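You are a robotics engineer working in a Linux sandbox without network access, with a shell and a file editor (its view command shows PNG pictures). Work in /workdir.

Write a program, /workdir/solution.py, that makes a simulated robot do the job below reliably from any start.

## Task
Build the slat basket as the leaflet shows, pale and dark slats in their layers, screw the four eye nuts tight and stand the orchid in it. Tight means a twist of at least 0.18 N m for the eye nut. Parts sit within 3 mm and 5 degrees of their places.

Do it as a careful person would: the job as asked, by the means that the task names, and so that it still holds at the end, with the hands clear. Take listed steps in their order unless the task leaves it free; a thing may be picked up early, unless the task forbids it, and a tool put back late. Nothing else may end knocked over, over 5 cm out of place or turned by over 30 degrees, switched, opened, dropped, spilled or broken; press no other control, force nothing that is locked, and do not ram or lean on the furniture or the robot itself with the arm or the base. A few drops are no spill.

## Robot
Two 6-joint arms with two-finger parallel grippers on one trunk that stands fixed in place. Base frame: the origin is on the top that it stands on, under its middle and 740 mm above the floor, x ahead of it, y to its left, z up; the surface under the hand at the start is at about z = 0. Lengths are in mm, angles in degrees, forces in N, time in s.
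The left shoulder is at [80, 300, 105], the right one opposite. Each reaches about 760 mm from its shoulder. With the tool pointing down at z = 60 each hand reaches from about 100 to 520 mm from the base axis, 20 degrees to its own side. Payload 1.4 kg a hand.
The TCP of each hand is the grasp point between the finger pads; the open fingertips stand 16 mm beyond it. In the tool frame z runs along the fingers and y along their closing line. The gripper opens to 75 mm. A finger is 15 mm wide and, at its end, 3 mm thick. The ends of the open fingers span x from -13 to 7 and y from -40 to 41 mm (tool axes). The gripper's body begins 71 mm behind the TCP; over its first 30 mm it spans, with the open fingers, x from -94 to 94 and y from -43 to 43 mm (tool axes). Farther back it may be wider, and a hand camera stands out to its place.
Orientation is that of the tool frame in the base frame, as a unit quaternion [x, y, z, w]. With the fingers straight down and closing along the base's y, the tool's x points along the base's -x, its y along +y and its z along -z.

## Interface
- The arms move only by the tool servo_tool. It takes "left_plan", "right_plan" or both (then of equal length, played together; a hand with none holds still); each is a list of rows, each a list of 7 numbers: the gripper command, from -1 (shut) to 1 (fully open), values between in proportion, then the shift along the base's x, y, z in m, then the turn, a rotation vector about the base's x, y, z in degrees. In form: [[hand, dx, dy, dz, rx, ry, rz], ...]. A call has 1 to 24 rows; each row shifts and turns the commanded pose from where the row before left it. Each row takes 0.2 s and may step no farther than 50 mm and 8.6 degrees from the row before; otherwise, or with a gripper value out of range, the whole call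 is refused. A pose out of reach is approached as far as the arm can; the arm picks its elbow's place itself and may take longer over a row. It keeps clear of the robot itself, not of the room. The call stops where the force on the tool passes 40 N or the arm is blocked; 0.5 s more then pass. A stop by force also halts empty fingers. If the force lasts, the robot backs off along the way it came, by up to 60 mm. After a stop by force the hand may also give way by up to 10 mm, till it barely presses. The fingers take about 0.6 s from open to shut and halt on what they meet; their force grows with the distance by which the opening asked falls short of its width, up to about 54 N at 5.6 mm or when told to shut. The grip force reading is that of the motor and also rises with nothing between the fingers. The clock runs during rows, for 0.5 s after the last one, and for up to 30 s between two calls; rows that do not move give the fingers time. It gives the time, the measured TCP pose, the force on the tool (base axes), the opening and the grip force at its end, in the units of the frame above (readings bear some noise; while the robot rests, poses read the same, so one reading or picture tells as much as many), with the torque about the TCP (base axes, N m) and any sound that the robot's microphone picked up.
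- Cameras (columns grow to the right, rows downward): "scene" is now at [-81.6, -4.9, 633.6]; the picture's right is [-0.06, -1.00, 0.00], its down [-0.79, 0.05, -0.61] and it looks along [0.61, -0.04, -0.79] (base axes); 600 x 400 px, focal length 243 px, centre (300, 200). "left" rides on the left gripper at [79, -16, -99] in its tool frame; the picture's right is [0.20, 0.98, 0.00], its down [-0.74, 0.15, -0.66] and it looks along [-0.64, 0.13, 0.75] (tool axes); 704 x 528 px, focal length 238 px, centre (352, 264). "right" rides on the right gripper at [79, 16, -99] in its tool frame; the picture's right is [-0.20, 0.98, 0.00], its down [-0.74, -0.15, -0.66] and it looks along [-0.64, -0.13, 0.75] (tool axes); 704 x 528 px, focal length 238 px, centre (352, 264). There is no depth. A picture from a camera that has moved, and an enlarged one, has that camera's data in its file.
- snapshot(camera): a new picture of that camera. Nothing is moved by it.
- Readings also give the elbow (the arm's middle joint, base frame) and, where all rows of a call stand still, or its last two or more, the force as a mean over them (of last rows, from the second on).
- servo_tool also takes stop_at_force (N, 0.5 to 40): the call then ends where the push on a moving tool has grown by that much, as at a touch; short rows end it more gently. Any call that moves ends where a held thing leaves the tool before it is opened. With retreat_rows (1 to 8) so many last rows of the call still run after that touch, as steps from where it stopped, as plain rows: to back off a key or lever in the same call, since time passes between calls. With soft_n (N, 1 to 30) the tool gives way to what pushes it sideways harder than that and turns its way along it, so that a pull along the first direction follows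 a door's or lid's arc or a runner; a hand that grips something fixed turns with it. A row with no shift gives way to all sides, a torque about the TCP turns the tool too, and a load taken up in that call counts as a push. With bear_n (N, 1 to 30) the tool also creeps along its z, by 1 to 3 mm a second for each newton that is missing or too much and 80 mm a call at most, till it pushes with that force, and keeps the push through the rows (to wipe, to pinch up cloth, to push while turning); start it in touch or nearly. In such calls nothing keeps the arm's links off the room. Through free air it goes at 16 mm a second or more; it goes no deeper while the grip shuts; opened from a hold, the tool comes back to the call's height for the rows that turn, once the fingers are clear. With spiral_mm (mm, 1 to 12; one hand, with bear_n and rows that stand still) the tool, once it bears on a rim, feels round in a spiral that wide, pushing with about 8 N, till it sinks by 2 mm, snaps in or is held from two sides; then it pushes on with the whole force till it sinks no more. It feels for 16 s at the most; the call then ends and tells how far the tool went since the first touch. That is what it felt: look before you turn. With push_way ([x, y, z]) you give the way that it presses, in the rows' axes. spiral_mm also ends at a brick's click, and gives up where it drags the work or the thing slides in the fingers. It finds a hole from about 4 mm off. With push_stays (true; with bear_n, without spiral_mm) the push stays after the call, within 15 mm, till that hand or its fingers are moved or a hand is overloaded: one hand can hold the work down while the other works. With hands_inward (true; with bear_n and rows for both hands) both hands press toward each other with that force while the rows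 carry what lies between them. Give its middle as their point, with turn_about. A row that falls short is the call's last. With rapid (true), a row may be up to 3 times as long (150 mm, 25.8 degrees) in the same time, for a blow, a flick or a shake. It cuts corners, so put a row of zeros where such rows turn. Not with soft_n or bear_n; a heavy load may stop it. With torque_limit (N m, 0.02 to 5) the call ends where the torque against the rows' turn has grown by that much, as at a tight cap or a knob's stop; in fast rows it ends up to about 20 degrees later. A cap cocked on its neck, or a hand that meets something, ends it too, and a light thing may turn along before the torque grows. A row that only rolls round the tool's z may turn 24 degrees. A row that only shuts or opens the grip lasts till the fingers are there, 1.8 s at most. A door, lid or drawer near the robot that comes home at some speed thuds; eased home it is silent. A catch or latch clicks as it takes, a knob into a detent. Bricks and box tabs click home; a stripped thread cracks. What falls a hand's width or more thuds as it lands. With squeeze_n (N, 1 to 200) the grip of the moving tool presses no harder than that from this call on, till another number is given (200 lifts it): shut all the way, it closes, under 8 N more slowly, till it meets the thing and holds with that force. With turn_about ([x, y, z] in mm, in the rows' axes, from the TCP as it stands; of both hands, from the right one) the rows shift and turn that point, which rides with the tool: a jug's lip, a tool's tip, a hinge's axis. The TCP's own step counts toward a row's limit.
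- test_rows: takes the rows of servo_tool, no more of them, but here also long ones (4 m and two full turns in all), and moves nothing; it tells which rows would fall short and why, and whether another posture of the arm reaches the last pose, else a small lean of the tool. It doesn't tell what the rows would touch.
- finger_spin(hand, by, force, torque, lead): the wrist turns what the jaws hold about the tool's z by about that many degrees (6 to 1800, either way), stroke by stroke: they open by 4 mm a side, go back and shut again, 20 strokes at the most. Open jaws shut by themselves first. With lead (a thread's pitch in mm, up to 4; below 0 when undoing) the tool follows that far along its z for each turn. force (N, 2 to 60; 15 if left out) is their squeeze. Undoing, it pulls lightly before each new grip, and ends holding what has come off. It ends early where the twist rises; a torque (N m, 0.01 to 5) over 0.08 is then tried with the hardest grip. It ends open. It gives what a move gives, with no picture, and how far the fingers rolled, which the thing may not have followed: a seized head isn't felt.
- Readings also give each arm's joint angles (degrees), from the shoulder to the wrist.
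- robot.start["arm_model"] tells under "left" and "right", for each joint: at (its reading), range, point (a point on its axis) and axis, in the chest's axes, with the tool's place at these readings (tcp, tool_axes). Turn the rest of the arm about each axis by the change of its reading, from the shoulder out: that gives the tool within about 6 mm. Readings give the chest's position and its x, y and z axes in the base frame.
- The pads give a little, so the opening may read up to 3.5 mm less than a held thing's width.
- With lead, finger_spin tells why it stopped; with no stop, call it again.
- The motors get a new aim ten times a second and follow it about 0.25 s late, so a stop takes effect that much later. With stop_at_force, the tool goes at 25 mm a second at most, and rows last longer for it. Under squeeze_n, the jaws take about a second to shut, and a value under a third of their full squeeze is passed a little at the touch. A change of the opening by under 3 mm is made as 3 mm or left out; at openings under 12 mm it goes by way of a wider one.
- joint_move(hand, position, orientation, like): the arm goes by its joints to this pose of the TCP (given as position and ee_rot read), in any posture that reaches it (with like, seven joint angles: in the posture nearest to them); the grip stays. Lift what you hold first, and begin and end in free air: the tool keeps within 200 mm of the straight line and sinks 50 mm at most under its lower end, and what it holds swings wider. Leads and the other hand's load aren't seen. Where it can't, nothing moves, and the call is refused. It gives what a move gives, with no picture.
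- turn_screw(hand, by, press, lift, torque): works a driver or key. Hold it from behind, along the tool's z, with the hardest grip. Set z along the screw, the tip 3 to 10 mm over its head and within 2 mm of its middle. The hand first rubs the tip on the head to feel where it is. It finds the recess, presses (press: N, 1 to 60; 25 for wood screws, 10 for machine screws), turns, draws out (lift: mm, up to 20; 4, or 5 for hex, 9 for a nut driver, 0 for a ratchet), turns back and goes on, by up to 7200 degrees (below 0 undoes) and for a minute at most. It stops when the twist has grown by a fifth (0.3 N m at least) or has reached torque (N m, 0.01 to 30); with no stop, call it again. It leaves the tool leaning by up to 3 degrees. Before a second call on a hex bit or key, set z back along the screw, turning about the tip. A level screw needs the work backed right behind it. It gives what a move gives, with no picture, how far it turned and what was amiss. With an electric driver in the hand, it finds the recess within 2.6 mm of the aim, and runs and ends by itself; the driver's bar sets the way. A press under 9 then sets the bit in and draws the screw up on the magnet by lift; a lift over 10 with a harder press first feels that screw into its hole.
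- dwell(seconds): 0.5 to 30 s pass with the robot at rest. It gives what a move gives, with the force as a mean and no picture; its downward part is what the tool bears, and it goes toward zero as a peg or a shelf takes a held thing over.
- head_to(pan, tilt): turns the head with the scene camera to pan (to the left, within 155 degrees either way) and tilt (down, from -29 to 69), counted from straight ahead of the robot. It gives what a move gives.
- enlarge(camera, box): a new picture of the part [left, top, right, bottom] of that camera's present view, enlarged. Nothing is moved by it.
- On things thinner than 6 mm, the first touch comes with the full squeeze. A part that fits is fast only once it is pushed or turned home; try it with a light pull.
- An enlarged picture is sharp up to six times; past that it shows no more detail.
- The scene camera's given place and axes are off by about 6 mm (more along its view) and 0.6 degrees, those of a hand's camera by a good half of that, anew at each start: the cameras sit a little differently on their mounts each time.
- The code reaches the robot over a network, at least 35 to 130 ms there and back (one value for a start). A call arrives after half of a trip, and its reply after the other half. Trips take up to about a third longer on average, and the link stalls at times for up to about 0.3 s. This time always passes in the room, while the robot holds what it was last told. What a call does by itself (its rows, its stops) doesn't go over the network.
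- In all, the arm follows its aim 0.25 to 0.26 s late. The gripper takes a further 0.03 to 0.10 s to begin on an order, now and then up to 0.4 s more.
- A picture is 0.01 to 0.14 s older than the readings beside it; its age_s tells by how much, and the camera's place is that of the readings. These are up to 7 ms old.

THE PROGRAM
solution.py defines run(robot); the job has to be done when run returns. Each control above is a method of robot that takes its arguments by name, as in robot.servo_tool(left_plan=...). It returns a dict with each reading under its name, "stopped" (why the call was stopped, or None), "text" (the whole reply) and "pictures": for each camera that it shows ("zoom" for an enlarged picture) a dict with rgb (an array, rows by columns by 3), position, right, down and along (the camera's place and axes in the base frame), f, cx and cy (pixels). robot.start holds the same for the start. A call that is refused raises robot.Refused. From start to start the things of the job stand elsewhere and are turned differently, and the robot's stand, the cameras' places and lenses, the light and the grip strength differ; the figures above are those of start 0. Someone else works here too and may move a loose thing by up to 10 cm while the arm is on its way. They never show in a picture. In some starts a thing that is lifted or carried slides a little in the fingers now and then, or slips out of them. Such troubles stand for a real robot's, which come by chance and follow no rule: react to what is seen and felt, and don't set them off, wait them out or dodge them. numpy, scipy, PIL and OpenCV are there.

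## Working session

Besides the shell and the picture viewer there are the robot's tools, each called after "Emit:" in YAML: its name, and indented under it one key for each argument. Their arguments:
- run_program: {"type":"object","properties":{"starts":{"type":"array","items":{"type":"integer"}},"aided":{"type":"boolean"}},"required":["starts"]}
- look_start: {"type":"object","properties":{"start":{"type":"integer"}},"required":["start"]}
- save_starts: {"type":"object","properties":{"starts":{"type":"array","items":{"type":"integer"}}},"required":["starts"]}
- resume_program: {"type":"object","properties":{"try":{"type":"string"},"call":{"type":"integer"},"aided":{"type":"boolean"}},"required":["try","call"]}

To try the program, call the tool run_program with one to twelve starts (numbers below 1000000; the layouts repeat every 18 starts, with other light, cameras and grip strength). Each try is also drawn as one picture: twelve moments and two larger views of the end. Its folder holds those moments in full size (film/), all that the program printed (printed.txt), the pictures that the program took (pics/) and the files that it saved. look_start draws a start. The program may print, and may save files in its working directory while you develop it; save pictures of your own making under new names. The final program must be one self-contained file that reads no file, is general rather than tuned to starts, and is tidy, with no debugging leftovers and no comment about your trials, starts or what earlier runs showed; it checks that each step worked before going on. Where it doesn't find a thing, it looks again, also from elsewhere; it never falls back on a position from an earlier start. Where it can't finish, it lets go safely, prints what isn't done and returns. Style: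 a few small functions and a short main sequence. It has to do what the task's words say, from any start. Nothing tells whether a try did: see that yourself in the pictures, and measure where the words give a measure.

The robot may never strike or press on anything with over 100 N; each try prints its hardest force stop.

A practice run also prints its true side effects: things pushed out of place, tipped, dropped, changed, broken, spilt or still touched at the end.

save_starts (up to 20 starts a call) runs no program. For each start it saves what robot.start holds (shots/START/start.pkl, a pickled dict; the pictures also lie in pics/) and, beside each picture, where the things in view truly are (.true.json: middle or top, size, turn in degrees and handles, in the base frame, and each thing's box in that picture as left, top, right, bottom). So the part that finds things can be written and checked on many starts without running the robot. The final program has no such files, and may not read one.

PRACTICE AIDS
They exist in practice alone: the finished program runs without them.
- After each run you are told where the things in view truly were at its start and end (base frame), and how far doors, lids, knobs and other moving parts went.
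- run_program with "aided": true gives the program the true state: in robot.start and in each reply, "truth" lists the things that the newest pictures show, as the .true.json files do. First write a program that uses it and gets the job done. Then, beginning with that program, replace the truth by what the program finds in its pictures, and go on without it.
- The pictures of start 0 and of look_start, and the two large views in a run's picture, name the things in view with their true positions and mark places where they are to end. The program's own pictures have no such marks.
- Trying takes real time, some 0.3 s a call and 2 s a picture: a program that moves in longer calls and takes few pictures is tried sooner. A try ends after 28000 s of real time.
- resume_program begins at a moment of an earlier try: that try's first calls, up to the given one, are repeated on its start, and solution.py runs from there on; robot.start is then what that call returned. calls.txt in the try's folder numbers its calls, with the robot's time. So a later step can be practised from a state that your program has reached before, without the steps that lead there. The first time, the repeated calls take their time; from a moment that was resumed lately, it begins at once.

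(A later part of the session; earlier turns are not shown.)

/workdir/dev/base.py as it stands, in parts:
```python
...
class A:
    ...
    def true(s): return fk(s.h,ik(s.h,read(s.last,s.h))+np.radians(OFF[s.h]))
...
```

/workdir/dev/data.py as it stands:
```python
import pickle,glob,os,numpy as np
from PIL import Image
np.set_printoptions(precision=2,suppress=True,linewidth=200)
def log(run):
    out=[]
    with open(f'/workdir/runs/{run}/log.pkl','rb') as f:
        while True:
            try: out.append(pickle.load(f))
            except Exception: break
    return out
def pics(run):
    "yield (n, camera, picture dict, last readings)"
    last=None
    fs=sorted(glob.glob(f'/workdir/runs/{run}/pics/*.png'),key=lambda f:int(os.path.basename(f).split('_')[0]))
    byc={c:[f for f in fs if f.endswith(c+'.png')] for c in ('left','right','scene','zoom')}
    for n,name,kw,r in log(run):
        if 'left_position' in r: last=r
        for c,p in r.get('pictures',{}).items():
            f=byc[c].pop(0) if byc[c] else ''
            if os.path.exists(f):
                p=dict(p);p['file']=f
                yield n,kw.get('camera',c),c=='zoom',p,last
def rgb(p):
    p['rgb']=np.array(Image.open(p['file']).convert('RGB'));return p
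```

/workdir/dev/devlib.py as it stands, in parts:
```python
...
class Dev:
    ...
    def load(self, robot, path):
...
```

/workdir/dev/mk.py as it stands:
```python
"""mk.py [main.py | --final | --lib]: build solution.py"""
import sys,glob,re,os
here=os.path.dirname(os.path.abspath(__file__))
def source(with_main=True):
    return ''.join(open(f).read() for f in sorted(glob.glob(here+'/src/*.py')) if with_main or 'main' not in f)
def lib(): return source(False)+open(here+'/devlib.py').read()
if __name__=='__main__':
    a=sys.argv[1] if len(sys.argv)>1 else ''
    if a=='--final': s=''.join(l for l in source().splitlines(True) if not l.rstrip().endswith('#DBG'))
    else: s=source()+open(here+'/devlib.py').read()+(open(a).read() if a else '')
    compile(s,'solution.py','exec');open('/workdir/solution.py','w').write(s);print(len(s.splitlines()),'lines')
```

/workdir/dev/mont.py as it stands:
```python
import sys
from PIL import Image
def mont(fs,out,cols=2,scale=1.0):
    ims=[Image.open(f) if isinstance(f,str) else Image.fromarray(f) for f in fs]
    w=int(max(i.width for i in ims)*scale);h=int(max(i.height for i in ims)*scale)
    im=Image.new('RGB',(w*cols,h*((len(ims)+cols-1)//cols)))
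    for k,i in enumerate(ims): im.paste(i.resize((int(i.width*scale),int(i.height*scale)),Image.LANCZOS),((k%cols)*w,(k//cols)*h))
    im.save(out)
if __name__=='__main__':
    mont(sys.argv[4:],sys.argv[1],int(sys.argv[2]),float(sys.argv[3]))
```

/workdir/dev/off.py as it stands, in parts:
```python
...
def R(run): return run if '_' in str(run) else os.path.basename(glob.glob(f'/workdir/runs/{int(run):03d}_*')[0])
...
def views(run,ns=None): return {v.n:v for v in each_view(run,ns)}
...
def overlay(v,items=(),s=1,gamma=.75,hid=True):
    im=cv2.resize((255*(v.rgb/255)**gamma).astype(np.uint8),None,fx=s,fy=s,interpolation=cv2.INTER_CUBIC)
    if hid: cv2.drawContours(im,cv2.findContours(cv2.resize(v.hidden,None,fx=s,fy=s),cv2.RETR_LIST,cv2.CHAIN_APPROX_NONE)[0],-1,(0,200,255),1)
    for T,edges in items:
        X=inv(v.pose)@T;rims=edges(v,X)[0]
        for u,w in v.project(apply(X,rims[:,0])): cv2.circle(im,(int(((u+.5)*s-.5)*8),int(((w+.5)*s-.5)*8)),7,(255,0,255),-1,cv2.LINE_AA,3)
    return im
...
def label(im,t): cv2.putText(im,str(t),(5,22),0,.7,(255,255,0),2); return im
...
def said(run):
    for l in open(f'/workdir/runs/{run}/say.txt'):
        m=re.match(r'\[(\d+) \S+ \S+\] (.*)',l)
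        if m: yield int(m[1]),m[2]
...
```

Emit:
run_program:
  starts: [25,26,27,28,29,30,31,32,33,34]
  aided: true

```text
start 25: the program ran to its end; ended at 231 s after 150 calls; force stops 0; side effects: none; picture: runs/034_start25/film.png
truly, at the start (base frame, mm): pale slat middle [333.0, 337.0, 7.0], turned -161.0 degrees; pale slat middle [303.0, 410.0, 7.0], turned -5.0 degrees; pale slat middle [306.0, 465.0, 7.0], turned -2.0 degrees; pale slat middle [323.0, 505.0, 7.0], turned -1.0 degrees; dark slat middle [264.0, 43.0, 7.0], turned -170.0 degrees; dark slat middle [305.0, -22.0, 7.0], turned 3.0 degrees; dark slat middle [311.0, -67.0, 7.0], turned 1.0 degrees; dark slat middle [320.0, -128.0, 7.0], turned 177.0 degrees; pale slat middle [188.0, 582.0, 7.0], turned -13.0 degrees; pale slat middle [164.0, 695.0, 7.0], turned -16.0 degrees; pale slat middle [492.0, 601.0, 7.0], turned 137.0 degrees; pale slat middle [471.0, 380.0, 7.0], turned -71.0 degrees; dark slat middle [164.0, -139.0, 7.0], turned 74.0 degrees; dark slat middle [443.0, -38.0, 7.0], turned -94.0 degrees; basket orchid middle [353.0, -289.0, 72.0], turned 89.0 degrees; eye nut middle [387.0, -171.0, 7.0], turned 160.0 degrees
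truly, at the end (base frame, mm): pale slat middle [333.0, 337.0, 7.0], turned -161.0 degrees; pale slat middle [303.0, 410.0, 7.0], turned -5.0 degrees; pale slat middle [306.0, 465.0, 7.0], turned -2.0 degrees; pale slat middle [323.0, 505.0, 7.0], turned -1.0 degrees; dark slat middle [264.0, 43.0, 7.0], turned -170.0 degrees; dark slat middle [305.0, -22.0, 7.0], turned 3.0 degrees; dark slat middle [311.0, -67.0, 7.0], turned 1.0 degrees; dark slat middle [320.0, -128.0, 7.0], turned 177.0 degrees; pale slat middle [164.0, 695.0, 7.0], turned -16.0 degrees; pale slat middle [492.0, 601.0, 7.0], turned 137.0 degrees; pale slat middle [471.0, 380.0, 7.0], turned -71.0 degrees; dark slat middle [164.0, -139.0, 7.0], turned 74.0 degrees; dark slat middle [443.0, -38.0, 7.0], turned -94.0 degrees; basket orchid middle [383.0, 206.0, 108.0], turned 134.0 degrees; eye nut middle [387.0, -171.0, 7.0], turned 160.0 degrees; eye nut middle [537.0, -101.0, 7.0], turned -71.0 degrees

start 26: the program ran to its end; ended at 391 s after 240 calls; force stops 0; side effects: none; picture: runs/034_start26/film.png
truly, at the start (base frame, mm): pale slat middle [202.0, -106.0, 7.0], turned 92.0 degrees; pale slat middle [333.0, 34.0, 7.0], turned 0.0 degrees; pale slat middle [331.0, 116.0, 7.0], turned -148.0 degrees; pale slat middle [319.0, 212.0, 7.0], turned -175.0 degrees; dark slat middle [587.0, -371.0, 7.0], turned -178.0 degrees; dark slat middle [270.0, -317.0, 7.0], turned 6.0 degrees; dark slat middle [316.0, -253.0, 7.0], turned -3.0 degrees; dark slat middle [411.0, -573.0, 7.0], turned -53.0 degrees; pale slat middle [328.0, 286.0, 7.0], turned -2.0 degrees; pale slat middle [420.0, 427.0, 7.0], turned 111.0 degrees; pale slat middle [446.0, 143.0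, 7.0], turned -89.0 degrees; pale slat middle [491.0, 159.0, 7.0], turned -98.0 degrees; dark slat middle [253.0, -406.0, 7.0], turned -1.0 degrees; dark slat middle [447.0, -319.0, 7.0], turned -104.0 degrees; basket orchid middle [217.0, -579.0, 72.0], turned -147.0 degrees; eye nut middle [451.0, -458.0, 7.0], turned 32.0 degrees
truly, at the end (base frame, mm): pale slat middle [202.0, -106.0, 7.0], turned 92.0 degrees; pale slat middle [333.0, 34.0, 7.0], turned 0.0 degrees; pale slat middle [331.0, 116.0, 7.0], turned -148.0 degrees; pale slat middle [319.0, 212.0, 7.0], turned -175.0 degrees; dark slat middle [587.0, -371.0, 7.0], turned -178.0 degrees; dark slat middle [270.0, -317.0, 7.0], turned 6.0 degrees; dark slat middle [316.0, -253.0, 7.0], turned -3.0 degrees; dark slat middle [411.0, -573.0, 7.0], turned -53.0 degrees; pale slat middle [328.0, 286.0, 7.0], turned -2.0 degrees; pale slat middle [420.0, 427.0, 7.0], turned 111.0 degrees; pale slat middle [446.0, 143.0, 7.0], turned -89.0 degrees; pale slat middle [491.0, 159.0, 7.0], turned -98.0 degrees; dark slat middle [253.0, -406.0, 7.0], turned -1.0 degrees; dark slat middle [447.0, -319.0, 7.0], turned -104.0 degrees; basket orchid middle [392.0, -100.0, 108.0], turned -23.0 degrees; eye nut middle [451.0, -458.0, 7.0], turned 32.0 degrees

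start 27: the program ran to its end; ended at 261 s after 162 calls; force stops 0; side effects: none; picture: runs/034_start27/film.png
truly, at the start (base frame, mm): pale slat middle [212.0, -118.0, 7.0], turned 105.0 degrees; pale slat middle [289.0, 51.0, 7.0], turned -26.0 degrees; pale slat middle [298.0, 130.0, 7.0], turned 7.0 degrees; pale slat middle [335.0, 193.0, 7.0], turned -5.0 degrees; dark slat middle [239.0, -234.0, 7.0], turned 0.0 degrees; dark slat middle [280.0, -308.0, 7.0], turned 5.0 degrees; dark slat middle [293.0, -360.0, 7.0], turned -3.0 degrees; dark slat middle [284.0, -400.0, 7.0], turned 2.0 degrees; pale slat middle [425.0, 287.0, 7.0], turned -179.0 degrees; pale slat middle [455.0, 408.0, 7.0], turned 167.0 degrees; pale slat middle [444.0, 127.0, 7.0], turned -91.0 degrees; pale slat middle [491.0, 108.0, 7.0], turned -96.0 degrees; dark slat middle [253.0, -443.0, 7.0], turned 3.0 degrees; dark slat middle [427.0, -336.0, 7.0], turned -86.0 degrees; basket orchid middle [273.0, -564.0, 72.0], turned 111.0 degrees; eye nut middle [416.0, -230.0, 7.0], turned -85.0 degrees
truly, at the end (base frame, mm): pale slat middle [212.0, -118.0, 7.0], turned 105.0 degrees; pale slat middle [289.0, 51.0, 7.0], turned -26.0 degrees; pale slat middle [298.0, 130.0, 7.0], turned 7.0 degrees; pale slat middle [335.0, 193.0, 7.0], turned -5.0 degrees; dark slat middle [239.0, -234.0, 7.0], turned 0.0 degrees; dark slat middle [280.0, -308.0, 7.0], turned 5.0 degrees; dark slat middle [293.0, -360.0, 7.0], turned -3.0 degrees; dark slat middle [284.0, -400.0, 7.0], turned 2.0 degrees; pale slat middle [425.0, 287.0, 7.0], turned -179.0 degrees; pale slat middle [455.0, 408.0, 7.0], turned 167.0 degrees; pale slat middle [444.0, 127.0, 7.0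], turned -91.0 degrees; pale slat middle [491.0, 108.0, 7.0], turned -96.0 degrees; dark slat middle [253.0, -443.0, 7.0], turned 3.0 degrees; dark slat middle [427.0, -336.0, 7.0], turned -86.0 degrees; basket orchid middle [384.0, -101.0, 108.0], turned -159.0 degrees; eye nut middle [416.0, -230.0, 7.0], turned -85.0 degrees

start 28: the program ran to its end; ended at 250 s after 165 calls; force stops 0; side effects: none; picture: runs/034_start28/film.png
truly, at the start (base frame, mm): pale slat middle [302.0, 56.0, 7.0], turned -1.0 degrees; pale slat middle [254.0, 103.0, 7.0], turned 7.0 degrees; pale slat middle [323.0, 155.0, 7.0], turned -1.0 degrees; pale slat middle [237.0, 246.0, 7.0], turned 13.0 degrees; dark slat middle [322.0, -278.0, 7.0], turned 1.0 degrees; dark slat middle [333.0, -322.0, 7.0], turned 1.0 degrees; dark slat middle [310.0, -366.0, 7.0], turned 2.0 degrees; dark slat middle [285.0, -556.0, 7.0], turned 38.0 degrees; pale slat middle [379.0, 370.0, 7.0], turned 1.0 degrees; pale slat middle [271.0, 314.0, 7.0], turned -10.0 degrees; pale slat middle [453.0, 97.0, 7.0], turned -84.0 degrees; pale slat middle [498.0, 96.0, 7.0], turned -92.0 degrees; dark slat middle [323.0, -465.0, 7.0], turned 0.0 degrees; dark slat middle [490.0, -307.0, 7.0], turned -105.0 degrees; basket orchid middle [543.0, -492.0, 72.0], turned 18.0 degrees; eye nut middle [352.0, -422.0, 7.0], turned 16.0 degrees
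truly, at the end (base frame, mm): pale slat middle [302.0, 56.0, 7.0], turned -1.0 degrees; pale slat middle [254.0, 103.0, 7.0], turned 7.0 degrees; pale slat middle [323.0, 155.0, 7.0], turned -1.0 degrees; pale slat middle [237.0, 246.0, 7.0], turned 13.0 degrees; dark slat middle [322.0, -278.0, 7.0], turned 1.0 degrees; dark slat middle [333.0, -322.0, 7.0], turned 1.0 degrees; dark slat middle [310.0, -366.0, 7.0], turned 2.0 degrees; dark slat middle [285.0, -556.0, 7.0], turned 38.0 degrees; pale slat middle [379.0, 370.0, 7.0], turned 1.0 degrees; pale slat middle [271.0, 314.0, 7.0], turned -10.0 degrees; pale slat middle [453.0, 97.0, 7.0], turned -84.0 degrees; pale slat middle [498.0, 96.0, 7.0], turned -92.0 degrees; dark slat middle [323.0, -465.0, 7.0], turned 0.0 degrees; dark slat middle [490.0, -307.0, 7.0], turned -105.0 degrees; basket orchid middle [389.0, -97.0, 108.0], turned 67.0 degrees; eye nut middle [352.0, -422.0, 7.0], turned 16.0 degrees

start 29: the program ran to its end; ended at 257 s after 165 calls; force stops 0; side effects: none; picture: runs/034_start29/film.png
truly, at the start (base frame, mm): pale slat middle [315.0, 57.0, 7.0], turned -8.0 degrees; pale slat middle [339.0, 102.0, 7.0], turned 0.0 degrees; pale slat middle [312.0, 159.0, 7.0], turned 1.0 degrees; pale slat middle [245.0, 204.0, 7.0], turned -5.0 degrees; dark slat middle [171.0, -156.0, 7.0], turned 28.0 degrees; dark slat middle [318.0, -287.0, 7.0], turned 12.0 degrees; dark slat middle [382.0, -360.0, 7.0], turned -180.0 degrees; dark slat middle [297.0, -433.0, 7.0], turned 9.0 degrees; pale slat middle [451.0, 333.0, 7.0], turned -84.0 degrees; pale slat middle [281.0, 399.0, 7.0], turned -94.0 degrees; pale slat middle [449.0, 101.0, 7.0], turned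 -87.0 degrees; pale slat middle [517.0, 134.0, 7.0], turned -90.0 degrees; dark slat middle [258.0, -541.0, 7.0], turned 171.0 degrees; dark slat middle [505.0, -538.0, 7.0], turned 174.0 degrees; basket orchid middle [461.0, -460.0, 72.0], turned -80.0 degrees; eye nut middle [503.0, -31.0, 7.0], turned -21.0 degrees
truly, at the end (base frame, mm): pale slat middle [315.0, 57.0, 7.0], turned -8.0 degrees; pale slat middle [339.0, 102.0, 7.0], turned 0.0 degrees; pale slat middle [312.0, 159.0, 7.0], turned 1.0 degrees; pale slat middle [245.0, 204.0, 7.0], turned -5.0 degrees; dark slat middle [171.0, -156.0, 7.0], turned 28.0 degrees; dark slat middle [318.0, -287.0, 7.0], turned 12.0 degrees; dark slat middle [382.0, -360.0, 7.0], turned -180.0 degrees; dark slat middle [297.0, -433.0, 7.0], turned 9.0 degrees; pale slat middle [451.0, 333.0, 7.0], turned -84.0 degrees; pale slat middle [281.0, 399.0, 7.0], turned -94.0 degrees; pale slat middle [449.0, 101.0, 7.0], turned -87.0 degrees; pale slat middle [517.0, 134.0, 7.0], turned -90.0 degrees; dark slat middle [258.0, -541.0, 7.0], turned 171.0 degrees; dark slat middle [505.0, -538.0, 7.0], turned 174.0 degrees; basket orchid middle [389.0, -102.0, 108.0], turned -11.0 degrees; eye nut middle [503.0, -31.0, 7.0], turned -21.0 degrees

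start 30: the program ran to its end; ended at 259 s after 164 calls; force stops 0; side effects: none; picture: runs/034_start30/film.png
truly, at the start (base frame, mm): pale slat middle [337.0, 155.0, 7.0], turned 170.0 degrees; pale slat middle [323.0, 105.0, 7.0], turned 1.0 degrees; pale slat middle [410.0, 374.0, 7.0], turned 155.0 degrees; pale slat middle [323.0, 205.0, 7.0], turned -1.0 degrees; dark slat middle [250.0, -250.0, 7.0], turned 16.0 degrees; dark slat middle [266.0, -315.0, 7.0], turned 3.0 degrees; dark slat middle [283.0, -367.0, 7.0], turned 2.0 degrees; dark slat middle [315.0, -409.0, 7.0], turned -2.0 degrees; pale slat middle [425.0, 264.0, 7.0], turned -8.0 degrees; pale slat middle [192.0, 298.0, 7.0], turned 49.0 degrees; pale slat middle [465.0, 135.0, 7.0], turned -93.0 degrees; pale slat middle [215.0, 34.0, 7.0], turned 18.0 degrees; dark slat middle [327.0, -550.0, 7.0], turned 92.0 degrees; dark slat middle [440.0, -357.0, 7.0], turned -80.0 degrees; basket orchid middle [656.0, -400.0, 72.0], turned -66.0 degrees; eye nut middle [524.0, -321.0, 7.0], turned 155.0 degrees
truly, at the end (base frame, mm): pale slat middle [337.0, 155.0, 7.0], turned 170.0 degrees; pale slat middle [323.0, 105.0, 7.0], turned 1.0 degrees; pale slat middle [410.0, 374.0, 7.0], turned 155.0 degrees; pale slat middle [323.0, 205.0, 7.0], turned -1.0 degrees; dark slat middle [250.0, -250.0, 7.0], turned 16.0 degrees; dark slat middle [266.0, -315.0, 7.0], turned 3.0 degrees; dark slat middle [283.0, -367.0, 7.0], turned 2.0 degrees; dark slat middle [315.0, -409.0, 7.0], turned -2.0 degrees; pale slat middle [425.0, 264.0, 7.0], turned -8.0 degrees; pale slat middle [192.0, 298.0, 7.0], turned 49.0 degrees; pale slat middle [465.0, 135.0, 7.0],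 turned -93.0 degrees; pale slat middle [215.0, 34.0, 7.0], turned 18.0 degrees; dark slat middle [327.0, -550.0, 7.0], turned 92.0 degrees; dark slat middle [440.0, -357.0, 7.0], turned -80.0 degrees; basket orchid middle [386.0, -101.0, 108.0], turned -30.0 degrees; eye nut middle [191.0, -161.0, 7.0], turned 20.0 degrees

start 31: the program ran to its end; ended at 266 s after 166 calls; force stops 0; side effects: none; picture: runs/034_start31/film.png
truly, at the start (base frame, mm): pale slat middle [505.0, -135.0, 7.0], turned 103.0 degrees; pale slat middle [132.0, -89.0, 7.0], turned 16.0 degrees; pale slat middle [344.0, 56.0, 7.0], turned 19.0 degrees; pale slat middle [375.0, 279.0, 7.0], turned 19.0 degrees; dark slat middle [211.0, -251.0, 7.0], turned -103.0 degrees; dark slat middle [304.0, -397.0, 7.0], turned 58.0 degrees; dark slat middle [240.0, -656.0, 7.0], turned -146.0 degrees; dark slat middle [318.0, -523.0, 7.0], turned -6.0 degrees; pale slat middle [222.0, 155.0, 7.0], turned 16.0 degrees; pale slat middle [457.0, 216.0, 7.0], turned -2.0 degrees; pale slat middle [466.0, 98.0, 7.0], turned 97.0 degrees; pale slat middle [536.0, 101.0, 7.0], turned -88.0 degrees; dark slat middle [323.0, -565.0, 7.0], turned 0.0 degrees; dark slat middle [514.0, -374.0, 7.0], turned -84.0 degrees; basket orchid middle [610.0, -476.0, 72.0], turned -7.0 degrees; eye nut middle [576.0, -581.0, 7.0], turned -1.0 degrees
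truly, at the end (base frame, mm): pale slat middle [505.0, -135.0, 7.0], turned 103.0 degrees; pale slat middle [132.0, -89.0, 7.0], turned 16.0 degrees; pale slat middle [344.0, 56.0, 7.0], turned 19.0 degrees; pale slat middle [375.0, 279.0, 7.0], turned 19.0 degrees; dark slat middle [211.0, -251.0, 7.0], turned -103.0 degrees; dark slat middle [304.0, -397.0, 7.0], turned 58.0 degrees; dark slat middle [240.0, -656.0, 7.0], turned -146.0 degrees; dark slat middle [318.0, -523.0, 7.0], turned -6.0 degrees; pale slat middle [222.0, 155.0, 7.0], turned 16.0 degrees; pale slat middle [457.0, 216.0, 7.0], turned -2.0 degrees; pale slat middle [466.0, 98.0, 7.0], turned 97.0 degrees; pale slat middle [536.0, 101.0, 7.0], turned -88.0 degrees; dark slat middle [323.0, -565.0, 7.0], turned 0.0 degrees; dark slat middle [514.0, -374.0, 7.0], turned -84.0 degrees; basket orchid middle [392.0, -202.0, 108.0], turned 8.0 degrees; eye nut middle [576.0, -581.0, 7.0], turned -1.0 degrees

start 32: the program ran to its end; ended at 251 s after 165 calls; force stops 0; side effects: none; picture: runs/034_start32/film.png
truly, at the start (base frame, mm): pale slat middle [276.0, 43.0, 7.0], turned 18.0 degrees; pale slat middle [327.0, 112.0, 7.0], turned -2.0 degrees; pale slat middle [322.0, 160.0, 7.0], turned -4.0 degrees; pale slat middle [241.0, 231.0, 7.0], turned -166.0 degrees; dark slat middle [320.0, -239.0, 7.0], turned 7.0 degrees; dark slat middle [236.0, -295.0, 7.0], turned 10.0 degrees; dark slat middle [336.0, -357.0, 7.0], turned -1.0 degrees; dark slat middle [225.0, -409.0, 7.0], turned 12.0 degrees; pale slat middle [479.0, 349.0, 7.0], turned -54.0 degrees; pale slat middle [259.0, 323.0, 7.0], turned -2.0 degrees; pale slat middle [451.0, 135.0,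 7.0], turned -92.0 degrees; pale slat middle [507.0, 142.0, 7.0], turned 79.0 degrees; dark slat middle [281.0, -533.0, 7.0], turned -120.0 degrees; dark slat middle [460.0, -332.0, 7.0], turned -76.0 degrees; basket orchid middle [548.0, -388.0, 72.0], turned -168.0 degrees; eye nut middle [482.0, 24.0, 7.0], turned -134.0 degrees
truly, at the end (base frame, mm): pale slat middle [276.0, 43.0, 7.0], turned 18.0 degrees; pale slat middle [327.0, 112.0, 7.0], turned -2.0 degrees; pale slat middle [322.0, 160.0, 7.0], turned -4.0 degrees; pale slat middle [241.0, 231.0, 7.0], turned -166.0 degrees; dark slat middle [320.0, -239.0, 7.0], turned 7.0 degrees; dark slat middle [236.0, -295.0, 7.0], turned 10.0 degrees; dark slat middle [336.0, -357.0, 7.0], turned -1.0 degrees; dark slat middle [225.0, -409.0, 7.0], turned 12.0 degrees; pale slat middle [479.0, 349.0, 7.0], turned -54.0 degrees; pale slat middle [259.0, 323.0, 7.0], turned -2.0 degrees; pale slat middle [451.0, 135.0, 7.0], turned -92.0 degrees; pale slat middle [507.0, 142.0, 7.0], turned 79.0 degrees; dark slat middle [281.0, -533.0, 7.0], turned -120.0 degrees; dark slat middle [460.0, -332.0, 7.0], turned -76.0 degrees; basket orchid middle [384.0, -103.0, 108.0], turned -135.0 degrees; eye nut middle [482.0, 24.0, 7.0], turned -134.0 degrees

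start 33: the program ran to its end; ended at 273 s after 166 calls; force stops 0; side effects: none; picture: runs/034_start33/film.png
truly, at the start (base frame, mm): pale slat middle [273.0, 5.0, 7.0], turned 0.0 degrees; pale slat middle [243.0, 63.0, 7.0], turned -8.0 degrees; pale slat middle [144.0, -108.0, 7.0], turned 114.0 degrees; dark slat middle [230.0, -304.0, 7.0], turned 11.0 degrees; dark slat middle [371.0, -636.0, 7.0], turned -97.0 degrees; dark slat middle [287.0, -410.0, 7.0], turned 1.0 degrees; dark slat middle [259.0, -362.0, 7.0], turned 6.0 degrees; pale slat middle [220.0, 211.0, 7.0], turned -11.0 degrees; pale slat middle [240.0, 346.0, 7.0], turned -135.0 degrees; pale slat middle [379.0, 114.0, 7.0], turned -86.0 degrees; pale slat middle [456.0, 167.0, 7.0], turned 104.0 degrees; dark slat middle [140.0, -575.0, 7.0], turned 168.0 degrees; dark slat middle [420.0, -345.0, 7.0], turned -88.0 degrees; basket orchid middle [475.0, -532.0, 72.0], turned -6.0 degrees; eye nut middle [137.0, -472.0, 7.0], turned 45.0 degrees; eye nut middle [492.0, -599.0, 7.0], turned 96.0 degrees
truly, at the end (base frame, mm): pale slat middle [273.0, 5.0, 7.0], turned 0.0 degrees; pale slat middle [243.0, 63.0, 7.0], turned -8.0 degrees; pale slat middle [203.0, 136.0, 7.0], turned -174.0 degrees; pale slat middle [144.0, -108.0, 7.0], turned 114.0 degrees; dark slat middle [230.0, -304.0, 7.0], turned 11.0 degrees; dark slat middle [371.0, -636.0, 7.0], turned -97.0 degrees; dark slat middle [287.0, -410.0, 7.0], turned 1.0 degrees; dark slat middle [259.0, -362.0, 7.0], turned 6.0 degrees; pale slat middle [220.0, 211.0, 7.0], turned -11.0 degrees; pale slat middle [240.0, 346.0, 7.0], turned -135.0 degrees; pale slat middle [379.0, 114.0, 7.0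], turned -86.0 degrees; pale slat middle [456.0, 167.0, 7.0], turned 104.0 degrees; dark slat middle [140.0, -575.0, 7.0], turned 168.0 degrees; dark slat middle [420.0, -345.0, 7.0], turned -88.0 degrees; basket orchid middle [339.0, -151.0, 108.0], turned 48.0 degrees; eye nut middle [137.0, -472.0, 7.0], turned 45.0 degrees

start 34: the program ran to its end; ended at 245 s after 163 calls; force stops 0; side effects: none; picture: runs/034_start34/film.png
truly, at the start (base frame, mm): pale slat middle [254.0, 35.0, 7.0], turned 11.0 degrees; pale slat middle [284.0, 102.0, 7.0], turned 10.0 degrees; pale slat middle [273.0, 174.0, 7.0], turned -1.0 degrees; pale slat middle [453.0, 310.0, 7.0], turned -175.0 degrees; dark slat middle [331.0, -283.0, 7.0], turned -159.0 degrees; dark slat middle [178.0, -129.0, 7.0], turned 91.0 degrees; dark slat middle [287.0, -372.0, 7.0], turned -3.0 degrees; dark slat middle [399.0, -446.0, 7.0], turned 0.0 degrees; pale slat middle [266.0, 302.0, 7.0], turned -16.0 degrees; pale slat middle [366.0, 247.0, 7.0], turned 179.0 degrees; pale slat middle [449.0, 123.0, 7.0], turned -91.0 degrees; pale slat middle [497.0, 69.0, 7.0], turned -87.0 degrees; dark slat middle [312.0, -609.0, 7.0], turned -12.0 degrees; dark slat middle [461.0, -327.0, 7.0], turned -105.0 degrees; basket orchid middle [549.0, -528.0, 72.0], turned -172.0 degrees; eye nut middle [536.0, -381.0, 7.0], turned -35.0 degrees
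truly, at the end (base frame, mm): pale slat middle [254.0, 35.0, 7.0], turned 11.0 degrees; pale slat middle [284.0, 102.0, 7.0], turned 10.0 degrees; pale slat middle [273.0, 174.0, 7.0], turned -1.0 degrees; pale slat middle [453.0, 310.0, 7.0], turned -175.0 degrees; dark slat middle [331.0, -283.0, 7.0], turned -159.0 degrees; dark slat middle [178.0, -129.0, 7.0], turned 91.0 degrees; dark slat middle [287.0, -372.0, 7.0], turned -3.0 degrees; dark slat middle [399.0, -446.0, 7.0], turned 0.0 degrees; pale slat middle [266.0, 302.0, 7.0], turned -16.0 degrees; pale slat middle [366.0, 247.0, 7.0], turned 179.0 degrees; pale slat middle [449.0, 123.0, 7.0], turned -91.0 degrees; pale slat middle [497.0, 69.0, 7.0], turned -87.0 degrees; dark slat middle [312.0, -609.0, 7.0], turned -12.0 degrees; dark slat middle [461.0, -327.0, 7.0], turned -105.0 degrees; basket orchid middle [385.0, -104.0, 108.0], turned -125.0 degrees; eye nut middle [536.0, -381.0, 7.0], turned -35.0 degrees
```

```bash
cd /workdir/dev; for s in 25 26 27 28 29 30 31 32 33 34; do echo == $s; grep -E "move|pick|held|orchid|TROUBLE|stop|LEANT|RESYNC|RSS" ../runs/034_start$s/say.txt | grep -v "DONE\|seen\|File\|raise\|move =" | cut -c1-150; done
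```

```text
== 25
[127 178s 264r] move orchid right 2.4 [ 358.06 -295.07] [384.12 192.04  35.8 ] [-5.58 71.43] 57.0 50.5 True
[135 198s 275r]  pick right [0.39 0.25 1.43] 50.1
[137 201s 279r]  held 1.0 48 [ 2.95  1.38 -1.26  0.01  0.5   0.23]
[139 207s 284r]  held 0.9 48 [-0.3   0.2   0.09  0.26  0.33 -0.04]
[146 220s 296r]  orchid [[ 1.15  2.66 38.6 ]] [-0.2  0.2  0.9]
[150 231s 300r] RSS 215
== 26
[139 198s 286r] move orchid right 0.33 [ 226.18 -574.81] [ 385.06 -104.95   35.8 ] [-4.26 73.34] 35.0 50.5 True
[147 219s 296r]  pick right [-1.52 -0.35  0.28] 0.0
[149 224s 298r] move orchid right 2.05 [ 224.05 -574.24] [ 385.06 -104.95   35.8 ] [-3.87 73.7 ] 30.01 50.5 True
[152 227s 301r] move orchid right 0.33 [ 222.46 -610.41] [ 385.06 -104.95   35.8 ] [-4.26 73.34] 34.99 50.5 True
[159 240s 308r]  pick right [-0.15  0.12 -1.32] 45.8
[161 244s 310r] move orchid right 1.76 [ 221.06 -611.1 ] [ 385.06 -104.95   35.8 ] [-4.26 73.34] 35.0 50.5 True
[170 257s 317r]  pick right [ 1.01 -0.29 -0.17] 46.8
[172 261s 319r] move orchid right 2.81 [ 222.57 -620.84] [ 385.06 -104.95   35.8 ] [-4.26 73.34] 35.0 50.5 True
[180 273s 326r]  pick right [-0.63  0.75 -1.36] 45.1
[182 277s 329r] move orchid right 4.47 [ 225.07 -630.95] [ 278.81 -507.45    0.  ] [-3.17 74.19] 22.0 50.5 False
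[190 292s 337r]  pick right [-0.98  0.05 -1.39] 39.0
[192 297s 340r] move orchid right 5.66 [ 228.51 -643.33] [ 278.81 -507.45    0.  ] [-3.17 74.19] 22.0 50.5 False
[195 300s 343r] move orchid right 0.33 [ 241.23 -665.73] [ 385.06 -104.95   35.8 ] [-4.26 73.34] 35.0 50.5 True
[203 315s 350r]  pick right [-0.15  0.4  -1.74] 46.8
[205 319s 351r] move orchid right 1.79 [ 240.8  -666.47] [ 385.06 -104.95   35.8 ] [-4.26 73.34] 35.0 50.5 True
[213 331s 357r]  pick right [0.44 0.65 0.89] 0.0
[215 336s 360r] move orchid right 3.69 [ 246.22 -677.19] [ 278.81 -507.45    0.  ] [-3.17 74.19] 22.0 50.5 False
[218 343s 363r] move orchid right 0.81 [ 260.1  -709.09] [ 385.06 -104.95   35.8 ] [-4.76 72.79] 42.0 50.5 True
[224 358s 370r]  pick right [-0.26  1.04 -0.71] 50.5
[226 361s 372r]  held 1.0 48 [-1.74 -0.24  1.99 -0.9  -0.25  0.06]
[228 366s 377r]  held 1.0 48 [-0.16  0.03  0.3  -0.09 -0.29 -0.03]
[236 380s 386r]  orchid [[ 4.32  1.91 40.41]] [-0.2  0.6  2.8]
[240 391s 390r] RSS 216
== 27
[139 207s 297r] move orchid right 0.06 [ 268.82 -559.69] [ 372.9  -103.55   35.8 ] [-3.87 73.7 ] 29.99 50.5 True
[147 229s 307r]  pick right [-0.81  0.28  1.51] 50.4
[149 232s 310r]  held 1.0 48 [-1.09  0.76  0.54 -0.27 -0.38  0.12]
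[151 237s 314r]  held 0.98 48 [ 0.09  0.03 -0.17  0.1   0.23 -0.01]
[157 248s 323r]  orchid [[ 3.98  3.03 40.88]] [0.9 0.8 4.5]
[162 260s 328r] RSS 222
== 28
[139 193s 284r] move orchid right 0.08 [ 535.98 -491.56] [ 381.27 -109.99   35.8 ] [-3.87 73.7 ] 30.0 50.5 True
[148 215s 295r]  pick right [ 0.09 -0.43  0.71] 50.7
[150 218s 298r]  held 1.0 47 [-1.35  0.97  2.76 -0.13 -1.    0.04]
[152 223s 302r]  held 0.98 47 [-1.1   0.29  1.2   0.29  0.08 -0.05]
[161 239s 315r]  orchid [[ 3.2   2.05 41.42]] [-0.4  0.4  5.8]
[165 250s 319r] RSS 221
== 29
[139 200s 287r] move orchid right 0.42 [ 464.82 -450.39] [ 382.13 -101.01   35.8 ] [-3.87 73.7 ] 29.99 50.5 True
[148 223s 299r]  pick right [-0.23 -0.62  1.18] 50.5
[150 226s 302r]  held 0.98 48 [-0.11 -0.29  2.28 -0.75  0.59  0.13]
[152 230s 308r]  held 0.98 47 [-0.93 -0.05  0.87 -0.18  0.36 -0.  ]
[161 246s 321r]  orchid [[ 3.66  1.96 41.48]] [-0.6 -0.1  7. ]
[165 257s 325r] RSS 219
== 30
[139 202s 300r] move orchid right 0.8 [ 655.74 -394.62] [ 378.94 -102.79   35.8 ] [-4.76 72.79] 41.99 50.5 True
[148 225s 311r]  pick right [-1.24 -0.94 -0.47] 50.7
[150 228s 314r]  held 0.83 48 [ 1.73  1.81 -1.49 -0.16 -4.14  0.23]
[152 233s 318r]  held 0.9 48 [-0.36  0.57  0.5   0.51 -0.78  0.08]
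[160 247s 328r]  orchid [[ 4.1   2.45 39.97]] [ 1.  -0.1  2.7]
[164 259s 333r] RSS 219
== 31
[139 205s 295r] move orchid right 0.82 [ 602.31 -467.39] [ 373.01 -199.64   35.8 ] [-4.76 72.79] 41.99 50.5 True
[148 229s 308r]  pick right [-0.25 -0.44  0.02] 50.3
[150 232s 311r]  held 1.0 48 [ 3.93  0.07  0.64 -0.51  0.65 -0.07]
[153 239s 317r]  held 1.0 48 [ 1.22  0.26  1.31  0.12 -1.66  0.03]
[162 254s 330r]  orchid [[ 5.13  2.18 39.82]] [-0.1 -0.9  1.7]
[166 266s 335r] RSS 221
== 32
[139 196s 298r] move orchid right 0.44 [ 557.42 -382.95] [ 386.02 -102.26   35.8 ] [-3.87 73.7 ] 30.0 50.5 True
[148 218s 309r]  pick right [-0.79 -0.03  1.24] 50.5
[150 221s 311r]  held 1.0 48 [-1.08  0.56  0.66  0.03 -0.1   0.01]
[152 225s 316r]  held 0.98 48 [-0.8   0.16  1.28 -0.22 -0.42 -0.02]
[161 240s 329r]  orchid [[ 2.07  1.22 41.43]] [-0.5  0.3  5.7]
[165 251s 333r] RSS 219
== 33
[139 212s 309r] move orchid right 0.03 [ 466.77 -524.87] [ 320.64 -153.59   35.8 ] [-3.87 73.7 ] 29.99 50.5 True
[149 238s 321r]  pick right [-0.09 -0.28  0.95] 50.4
[151 241s 324r]  held 0.94 48 [-2.59  0.51  0.91 -0.37 -0.4   0.1 ]
[153 246s 329r]  held 0.98 48 [-0.11 -0.03  0.14  0.01  0.39 -0.1 ]
[162 262s 342r]  orchid [[ 3.39  0.55 41.01]] [-2.  -1.8  5.1]
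[166 273s 347r] RSS 218
== 34
[139 192s 286r] move orchid right 0.28 [ 553.66 -525.17] [ 378.79 -101.79   35.8 ] [-3.87 73.7 ] 30.0 50.5 True
[148 214s 298r]  pick right [-0.11  0.6   0.22] 50.2
[150 217s 301r]  held 0.98 48 [-3.63 -1.01  2.49 -1.37  0.24 -0.08]
[152 222s 306r]  held 0.98 48 [ 0.23 -0.12 -0.25 -0.22  0.1  -0.03]
[158 232s 316r]  orchid [[ 1.9   1.02 41.41]] [-0.6  1.   5.5]
[163 245s 321r] RSS 218
```

```bash
cd /workdir/dev; for s in 29 34; do sed -n '/held/,$p' ../runs/034_start$s/say.txt | cut -c1-170; done; python3 - <<'E'
import sys; sys.path.insert(0,'/workdir/dev')
from off import *
for s in (29,34):
  for n,name,kw,r in log(f'034_start{s}'):
    if n>150 and 'truth' in r:
        print(n,name,[(t['centre'],t['tilt']) for t in r['truth'] if 'orchid' in t['name']],r.get('right_position'))
f=glob.glob('/workdir/shots/11/pics/*scene*.true.json')[0];d=json.load(open(f));print(d.keys());print([ (k,v) for k,v in d.items() if k!='things'])
E
```

```text
[150 226s 302r]  held 0.98 48 [-0.11 -0.29  2.28 -0.75  0.59  0.13]
[152 230s 308r]  held 0.98 47 [-0.93 -0.05  0.87 -0.18  0.36 -0.  ]
[153 230s 309r]  sight 0.93 165 [-0.43  0.31  0.98  0.23 -0.21  0.21] 0.91 110 [-0.02 -0.03  0.03 -0.01 -0.   -0.05]
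[155 235s 312r]  sight 0.74 188 [ 0.43 -0.67  0.48  0.08  0.1  -0.18] 0.69 103 [ 0.01 -0.09 -0.08 -0.04  0.   -0.03]
[156 237s 314r]   arrive 1.27 [0.25 0.88 2.53]
[157 239s 315r]   arrive 2.55 [1.94 1.45 2.3 ]
[158 240s 316r]   arrive 2.47 [1.97 1.26 2.27]
[159 242s 318r]   arrive 0.81 [0.25 0.11 2.18]
[160 244s 319r]   arrive 2.74 [2.3  1.29 2.13]
[161 246s 321r]  orchid [[ 3.66  1.96 41.48]] [-0.6 -0.1  7. ]
[163 251s 323r] DONE stand the orchid in the basket
[163 251s 323r] saved 19 163
[165 257s 325r] RSS 219
[150 217s 301r]  held 0.98 48 [-3.63 -1.01  2.49 -1.37  0.24 -0.08]
[152 222s 306r]  held 0.98 48 [ 0.23 -0.12 -0.25 -0.22  0.1  -0.03]
[153 222s 308r]  sight 0.92 156 [-1.33 -0.17  0.66  0.08 -0.03  0.08] 0.92 103 [-0.02 -0.01  0.02 -0.    0.   -0.06]
[155 226s 312r]  sight 0.76 180 [ 0.25 -0.89  0.16  0.02  0.14 -0.08] 0.68 95 [-0.03 -0.09 -0.1  -0.04  0.01 -0.03]
[156 229s 313r]   arrive 2.22 [-1.55  1.42  2.03]
[157 230s 315r]   arrive 0.75 [-0.19 -0.37  1.79]
[158 232s 316r]  orchid [[ 1.9   1.02 41.41]] [-0.6  1.   5.5]
[160 237s 318r] DONE stand the orchid in the basket
[160 237s 318r] saved 19 160
[163 245s 321r] RSS 218
151 servo_tool [([386.0, -104.0, 245.0], 2)] [378.8, -113.3, 247.7]
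152 enlarge [([386.0, -104.0, 245.0], 2)] None
153 snapshot [([386.0, -104.0, 245.0], 2)] None
154 servo_tool [([384.0, -104.0, 122.0], 1)] [375.7, -114.8, 123.9]
155 snapshot [([384.0, -104.0, 122.0], 1)] None
156 servo_tool [([389.0, -102.0, 108.0], 0)] [379.9, -113.1, 109.1]
157 servo_tool [([390.0, -102.0, 108.0], 0)] [381.3, -112.6, 108.8]
158 servo_tool [([390.0, -102.0, 108.0], 0)] [380.8, -112.9, 108.7]
159 servo_tool [([388.0, -104.0, 108.0], 0)] [379.6, -113.9, 108.7]
160 servo_tool [([390.0, -102.0, 108.0], 0)] [381.4, -112.8, 108.6]
161 servo_tool [([391.0, -102.0, 108.0], 0)] [381.9, -112.7, 107.9]
162 servo_tool [([389.0, -112.0, 109.0], 7)] [382.2, -113.3, 105.6]
163 servo_tool [([389.0, -102.0, 108.0], 0)] [343.6, -136.8, 166.9]
164 servo_tool [([389.0, -102.0, 108.0], 0)] [339.6, -139.0, 178.7]
165 servo_tool [([389.0, -102.0, 108.0], 0)] [192.9, -466.9, 221.1]
151 servo_tool [([382.0, -106.0, 244.0], 2)] [380.1, -112.3, 247.6]
152 enlarge [([382.0, -106.0, 244.0], 2)] None
153 snapshot [([382.0, -106.0, 244.0], 2)] None
154 servo_tool [([378.0, -106.0, 123.0], 1)] [376.8, -112.2, 126.7]
155 snapshot [([378.0, -106.0, 123.0], 1)] None
156 servo_tool [([381.0, -103.0, 108.0], 0)] [380.4, -110.2, 111.3]
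157 servo_tool [([383.0, -105.0, 108.0], 0)] [381.9, -111.6, 111.1]
158 servo_tool [([384.0, -104.0, 108.0], 1)] [383.3, -110.7, 110.8]
159 servo_tool [([385.0, -104.0, 108.0], 0)] [382.9, -110.8, 110.3]
160 servo_tool [([385.0, -104.0, 108.0], 0)] [351.1, -131.4, 174.0]
161 servo_tool [([385.0, -104.0, 108.0], 0)] [352.3, -131.2, 185.1]
162 servo_tool [([385.0, -104.0, 108.0], 0)] [193.5, -466.6, 225.9]
163 servo_tool [([385.0, -104.0, 108.0], 0)] [193.5, -466.6, 225.9]
dict_keys(['time_s', 'things'])
[('time_s', 0.0)]
```

```bash
cd /workdir/dev; cat > /tmp/a.py <<'E'
import sys; sys.path.insert(0,'/workdir/dev')
from off import *
ims=[]
for s in range(25,35):
    run=f'034_start{s}';S=list(said(run));n=[n for n,l in S if l.startswith(' held')][0]
    v=views(run,(n,))[n];ims.append(label(overlay(v,hid=False),f'{s}/{n}'))
V=views('034_start26',range(140,160))
ims+=[label(overlay(v,hid=False),f'26/{n}') for n,v in V.items()][:2]
mont(ims,'/tmp/m.jpg',4,.6)
E
python3 /tmp/a.py
```

```text
(no output)
```

View /tmp/m.jpg

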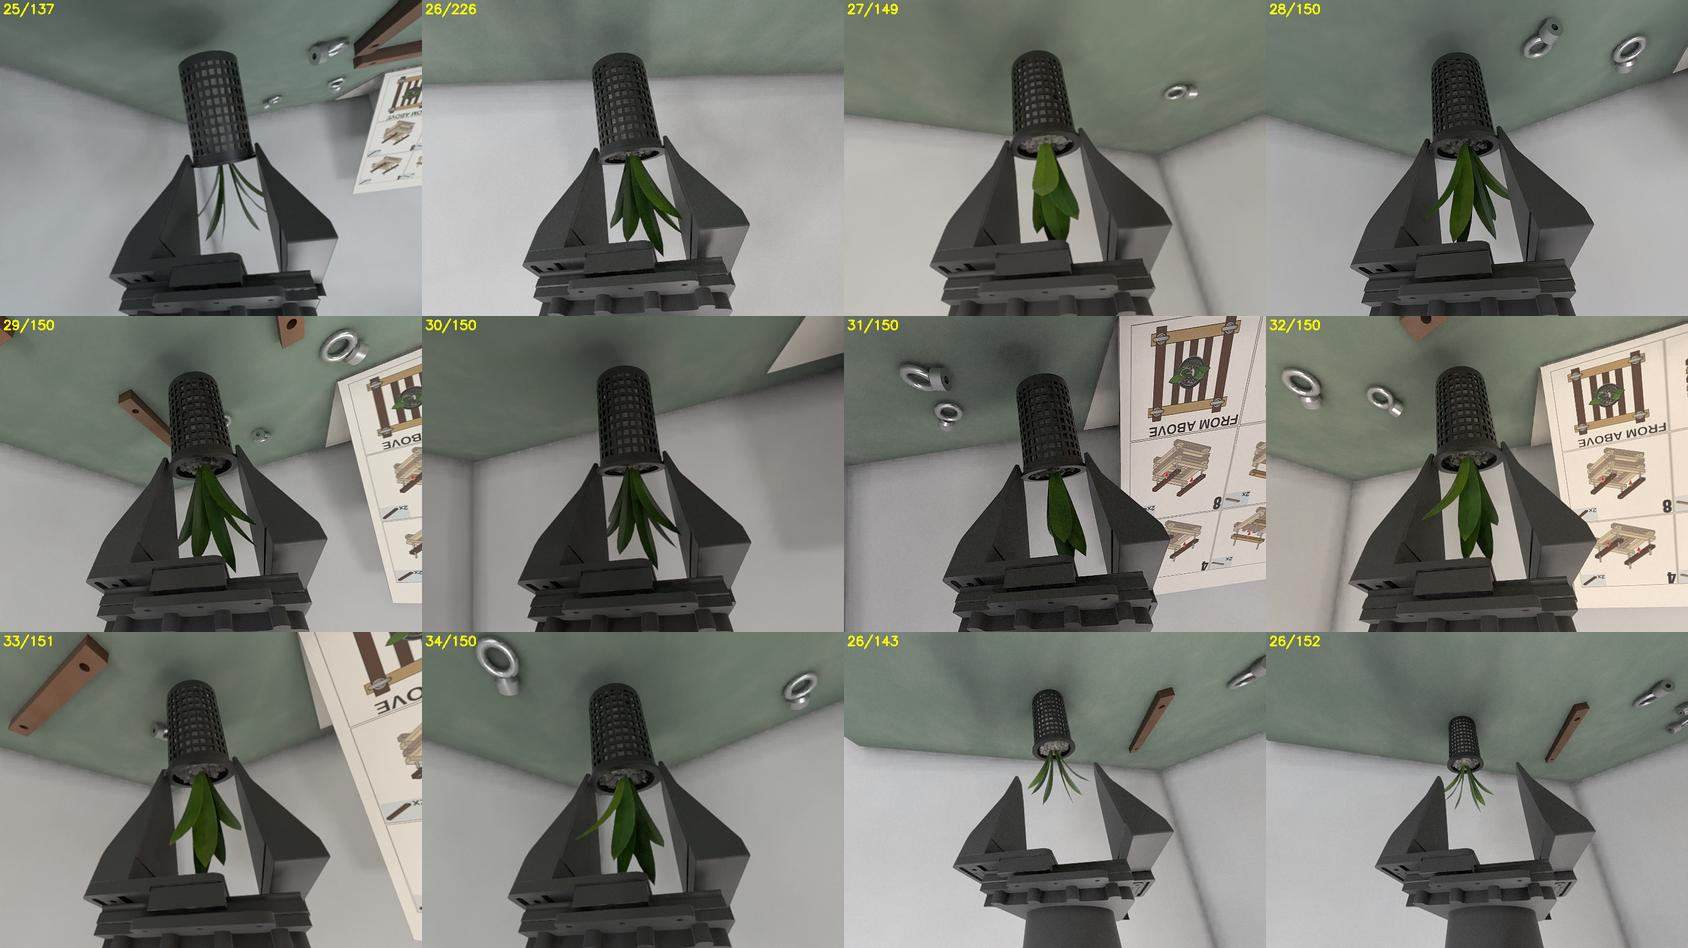

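```bash
cd /workdir/dev; cat > /tmp/a.py <<'E'
import sys; sys.path.insert(0,'/workdir/dev')
from off import *
for s in range(25,35):
    run=f'034_start{s}';S=list(said(run));L={n:r for n,name,kw,r in log(run) if 'truth' in r and 'right_ee_rot' in r}
    def o(n):
        r=L[max(k for k in L if k<=n)];t=[t for t in r['truth'] if 'orchid' in t['name']];R=Rot.from_quat(r['right_ee_rot']).as_matrix()
        if not t: return None
        t=t[0];hy=np.degrees(np.arctan2(R[1,1],R[0,1]))-90
        return (round((t['yaw']-hy+90)%180-90),t['tilt'],[int(x) for x in t['centre']])
    for n,l in S:
        if l.startswith(' pick'): print(s,n,l.split()[-1],o(n-6),o(n-2),o(n-1),o(n),o(n+1))
        if l.startswith(' orchid'): print('    rel',o(n),o(n+1),o(n+2))
E
python3 /tmp/a.py
```

```text
25 135 50.1 (-86, 0, [353, -289, 72]) (-88, 0, [353, -289, 72]) (86, 0, [356, -289, 72]) (81, 1, [359, -288, 72]) (81, 3, [309, -289, 101])
    rel (81, 1, [382, 205, 109]) (81, 0, [383, 206, 108]) (81, 0, [383, 206, 108])
26 147 0.0 (80, 0, [217, -579, 72]) (87, 0, [217, -580, 72]) (87, 0, [223, -590, 72]) (28, 0, [226, -609, 72]) (65, 0, [214, -615, 72])
26 159 45.8 (69, 0, [214, -615, 72]) (80, 0, [219, -623, 72]) (80, 0, [219, -623, 72]) (75, 4, [222, -627, 74]) (76, 1, [216, -629, 72])
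26 170 46.8 (67, 0, [214, -625, 72]) (80, 0, [219, -634, 72]) (81, 0, [219, -635, 72]) (78, 4, [224, -636, 74]) (77, 0, [220, -638, 72])
26 180 45.1 (69, 0, [219, -634, 72]) (79, 0, [223, -643, 72]) (79, 0, [223, -643, 72]) (77, 4, [226, -647, 74]) (77, 0, [221, -649, 72])
26 190 39.0 (74, 0, [221, -647, 72]) (78, 0, [230, -664, 72]) (78, 0, [231, -665, 72]) (76, 3, [236, -668, 73]) (75, 0, [233, -670, 72])
26 203 46.8 (77, 0, [233, -670, 72]) (81, 0, [238, -678, 72]) (81, 0, [238, -678, 72]) (77, 4, [242, -680, 74]) (79, 0, [239, -680, 72])
26 213 0.0 (80, 0, [239, -680, 72]) (-88, 0, [243, -695, 72]) (-87, 0, [243, -695, 72]) (-58, 2, [254, -712, 73]) (-60, 2, [253, -712, 73])
26 224 50.5 (-42, 2, [253, -712, 73]) (-52, 2, [253, -712, 73]) (-52, 2, [253, -712, 73]) (-53, 1, [256, -711, 73]) (-54, 1, [243, -679, 115])
    rel (-52, 1, [391, -101, 109]) (-53, 0, [392, -100, 108]) (-53, 0, [392, -100, 108])
27 147 50.4 (-28, 0, [273, -564, 72]) (-15, 0, [273, -564, 72]) (-15, 0, [273, -564, 72]) (-15, 0, [273, -565, 72]) (-15, 1, [255, -542, 118])
    rel (-15, 0, [384, -101, 108]) (-15, 0, [384, -101, 108]) (-15, 0, [384, -101, 108])
28 148 50.7 (35, 0, [543, -492, 72]) (42, 0, [543, -492, 72]) (42, 0, [543, -492, 72]) (40, 1, [545, -493, 72]) (40, 2, [519, -483, 113])
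    rel (40, 0, [389, -97, 108]) (40, 0, [390, -97, 108]) (40, 0, [389, -97, 108])
29 148 50.5 (-58, 0, [461, -460, 72]) (-62, 0, [461, -460, 72]) (-62, 0, [461, -460, 72]) (-52, 1, [464, -461, 73]) (-52, 3, [437, -450, 117])
    rel (-51, 0, [391, -102, 108]) (-38, 7, [389, -112, 109]) (-39, 0, [389, -102, 108])
30 148 50.7 (-50, 0, [656, -400, 72]) (-59, 0, [656, -400, 72]) (-59, 0, [656, -400, 72]) (-57, 3, [657, -400, 73]) (-57, 3, [619, -394, 109])
    rel (-57, 5, [392, -102, 110]) (-55, 0, [386, -101, 108]) (-55, 0, [386, -101, 108])
31 148 50.3 (-18, 0, [610, -476, 72]) (-14, 0, [610, -476, 72]) (-13, 0, [610, -476, 72]) (-9, 0, [613, -478, 72]) (-9, 1, [579, -480, 111])
    rel (-9, 0, [392, -203, 108]) (-9, 0, [392, -202, 108]) (-9, 0, [392, -202, 108])
32 148 50.5 (24, 0, [548, -388, 72]) (21, 0, [548, -388, 72]) (21, 0, [548, -388, 72]) (20, 0, [548, -387, 72]) (21, 2, [520, -383, 113])
    rel (21, 0, [384, -103, 108]) (21, 0, [384, -103, 108]) (21, 0, [384, -103, 108])
33 149 50.4 (22, 0, [475, -532, 72]) (22, 0, [475, -532, 72]) (22, 0, [475, -532, 72]) (22, 0, [476, -531, 72]) (22, 1, [449, -517, 115])
    rel (22, 0, [339, -151, 108]) (22, 0, [340, -151, 108]) (22, 0, [339, -151, 108])
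34 148 50.2 (32, 0, [549, -528, 72]) (29, 0, [548, -527, 72]) (29, 0, [548, -527, 72]) (25, 1, [548, -527, 73]) (24, 2, [524, -516, 114])
    rel (24, 1, [384, -104, 108]) (25, 0, [385, -104, 108]) (25, 0, [385, -104, 108])
```

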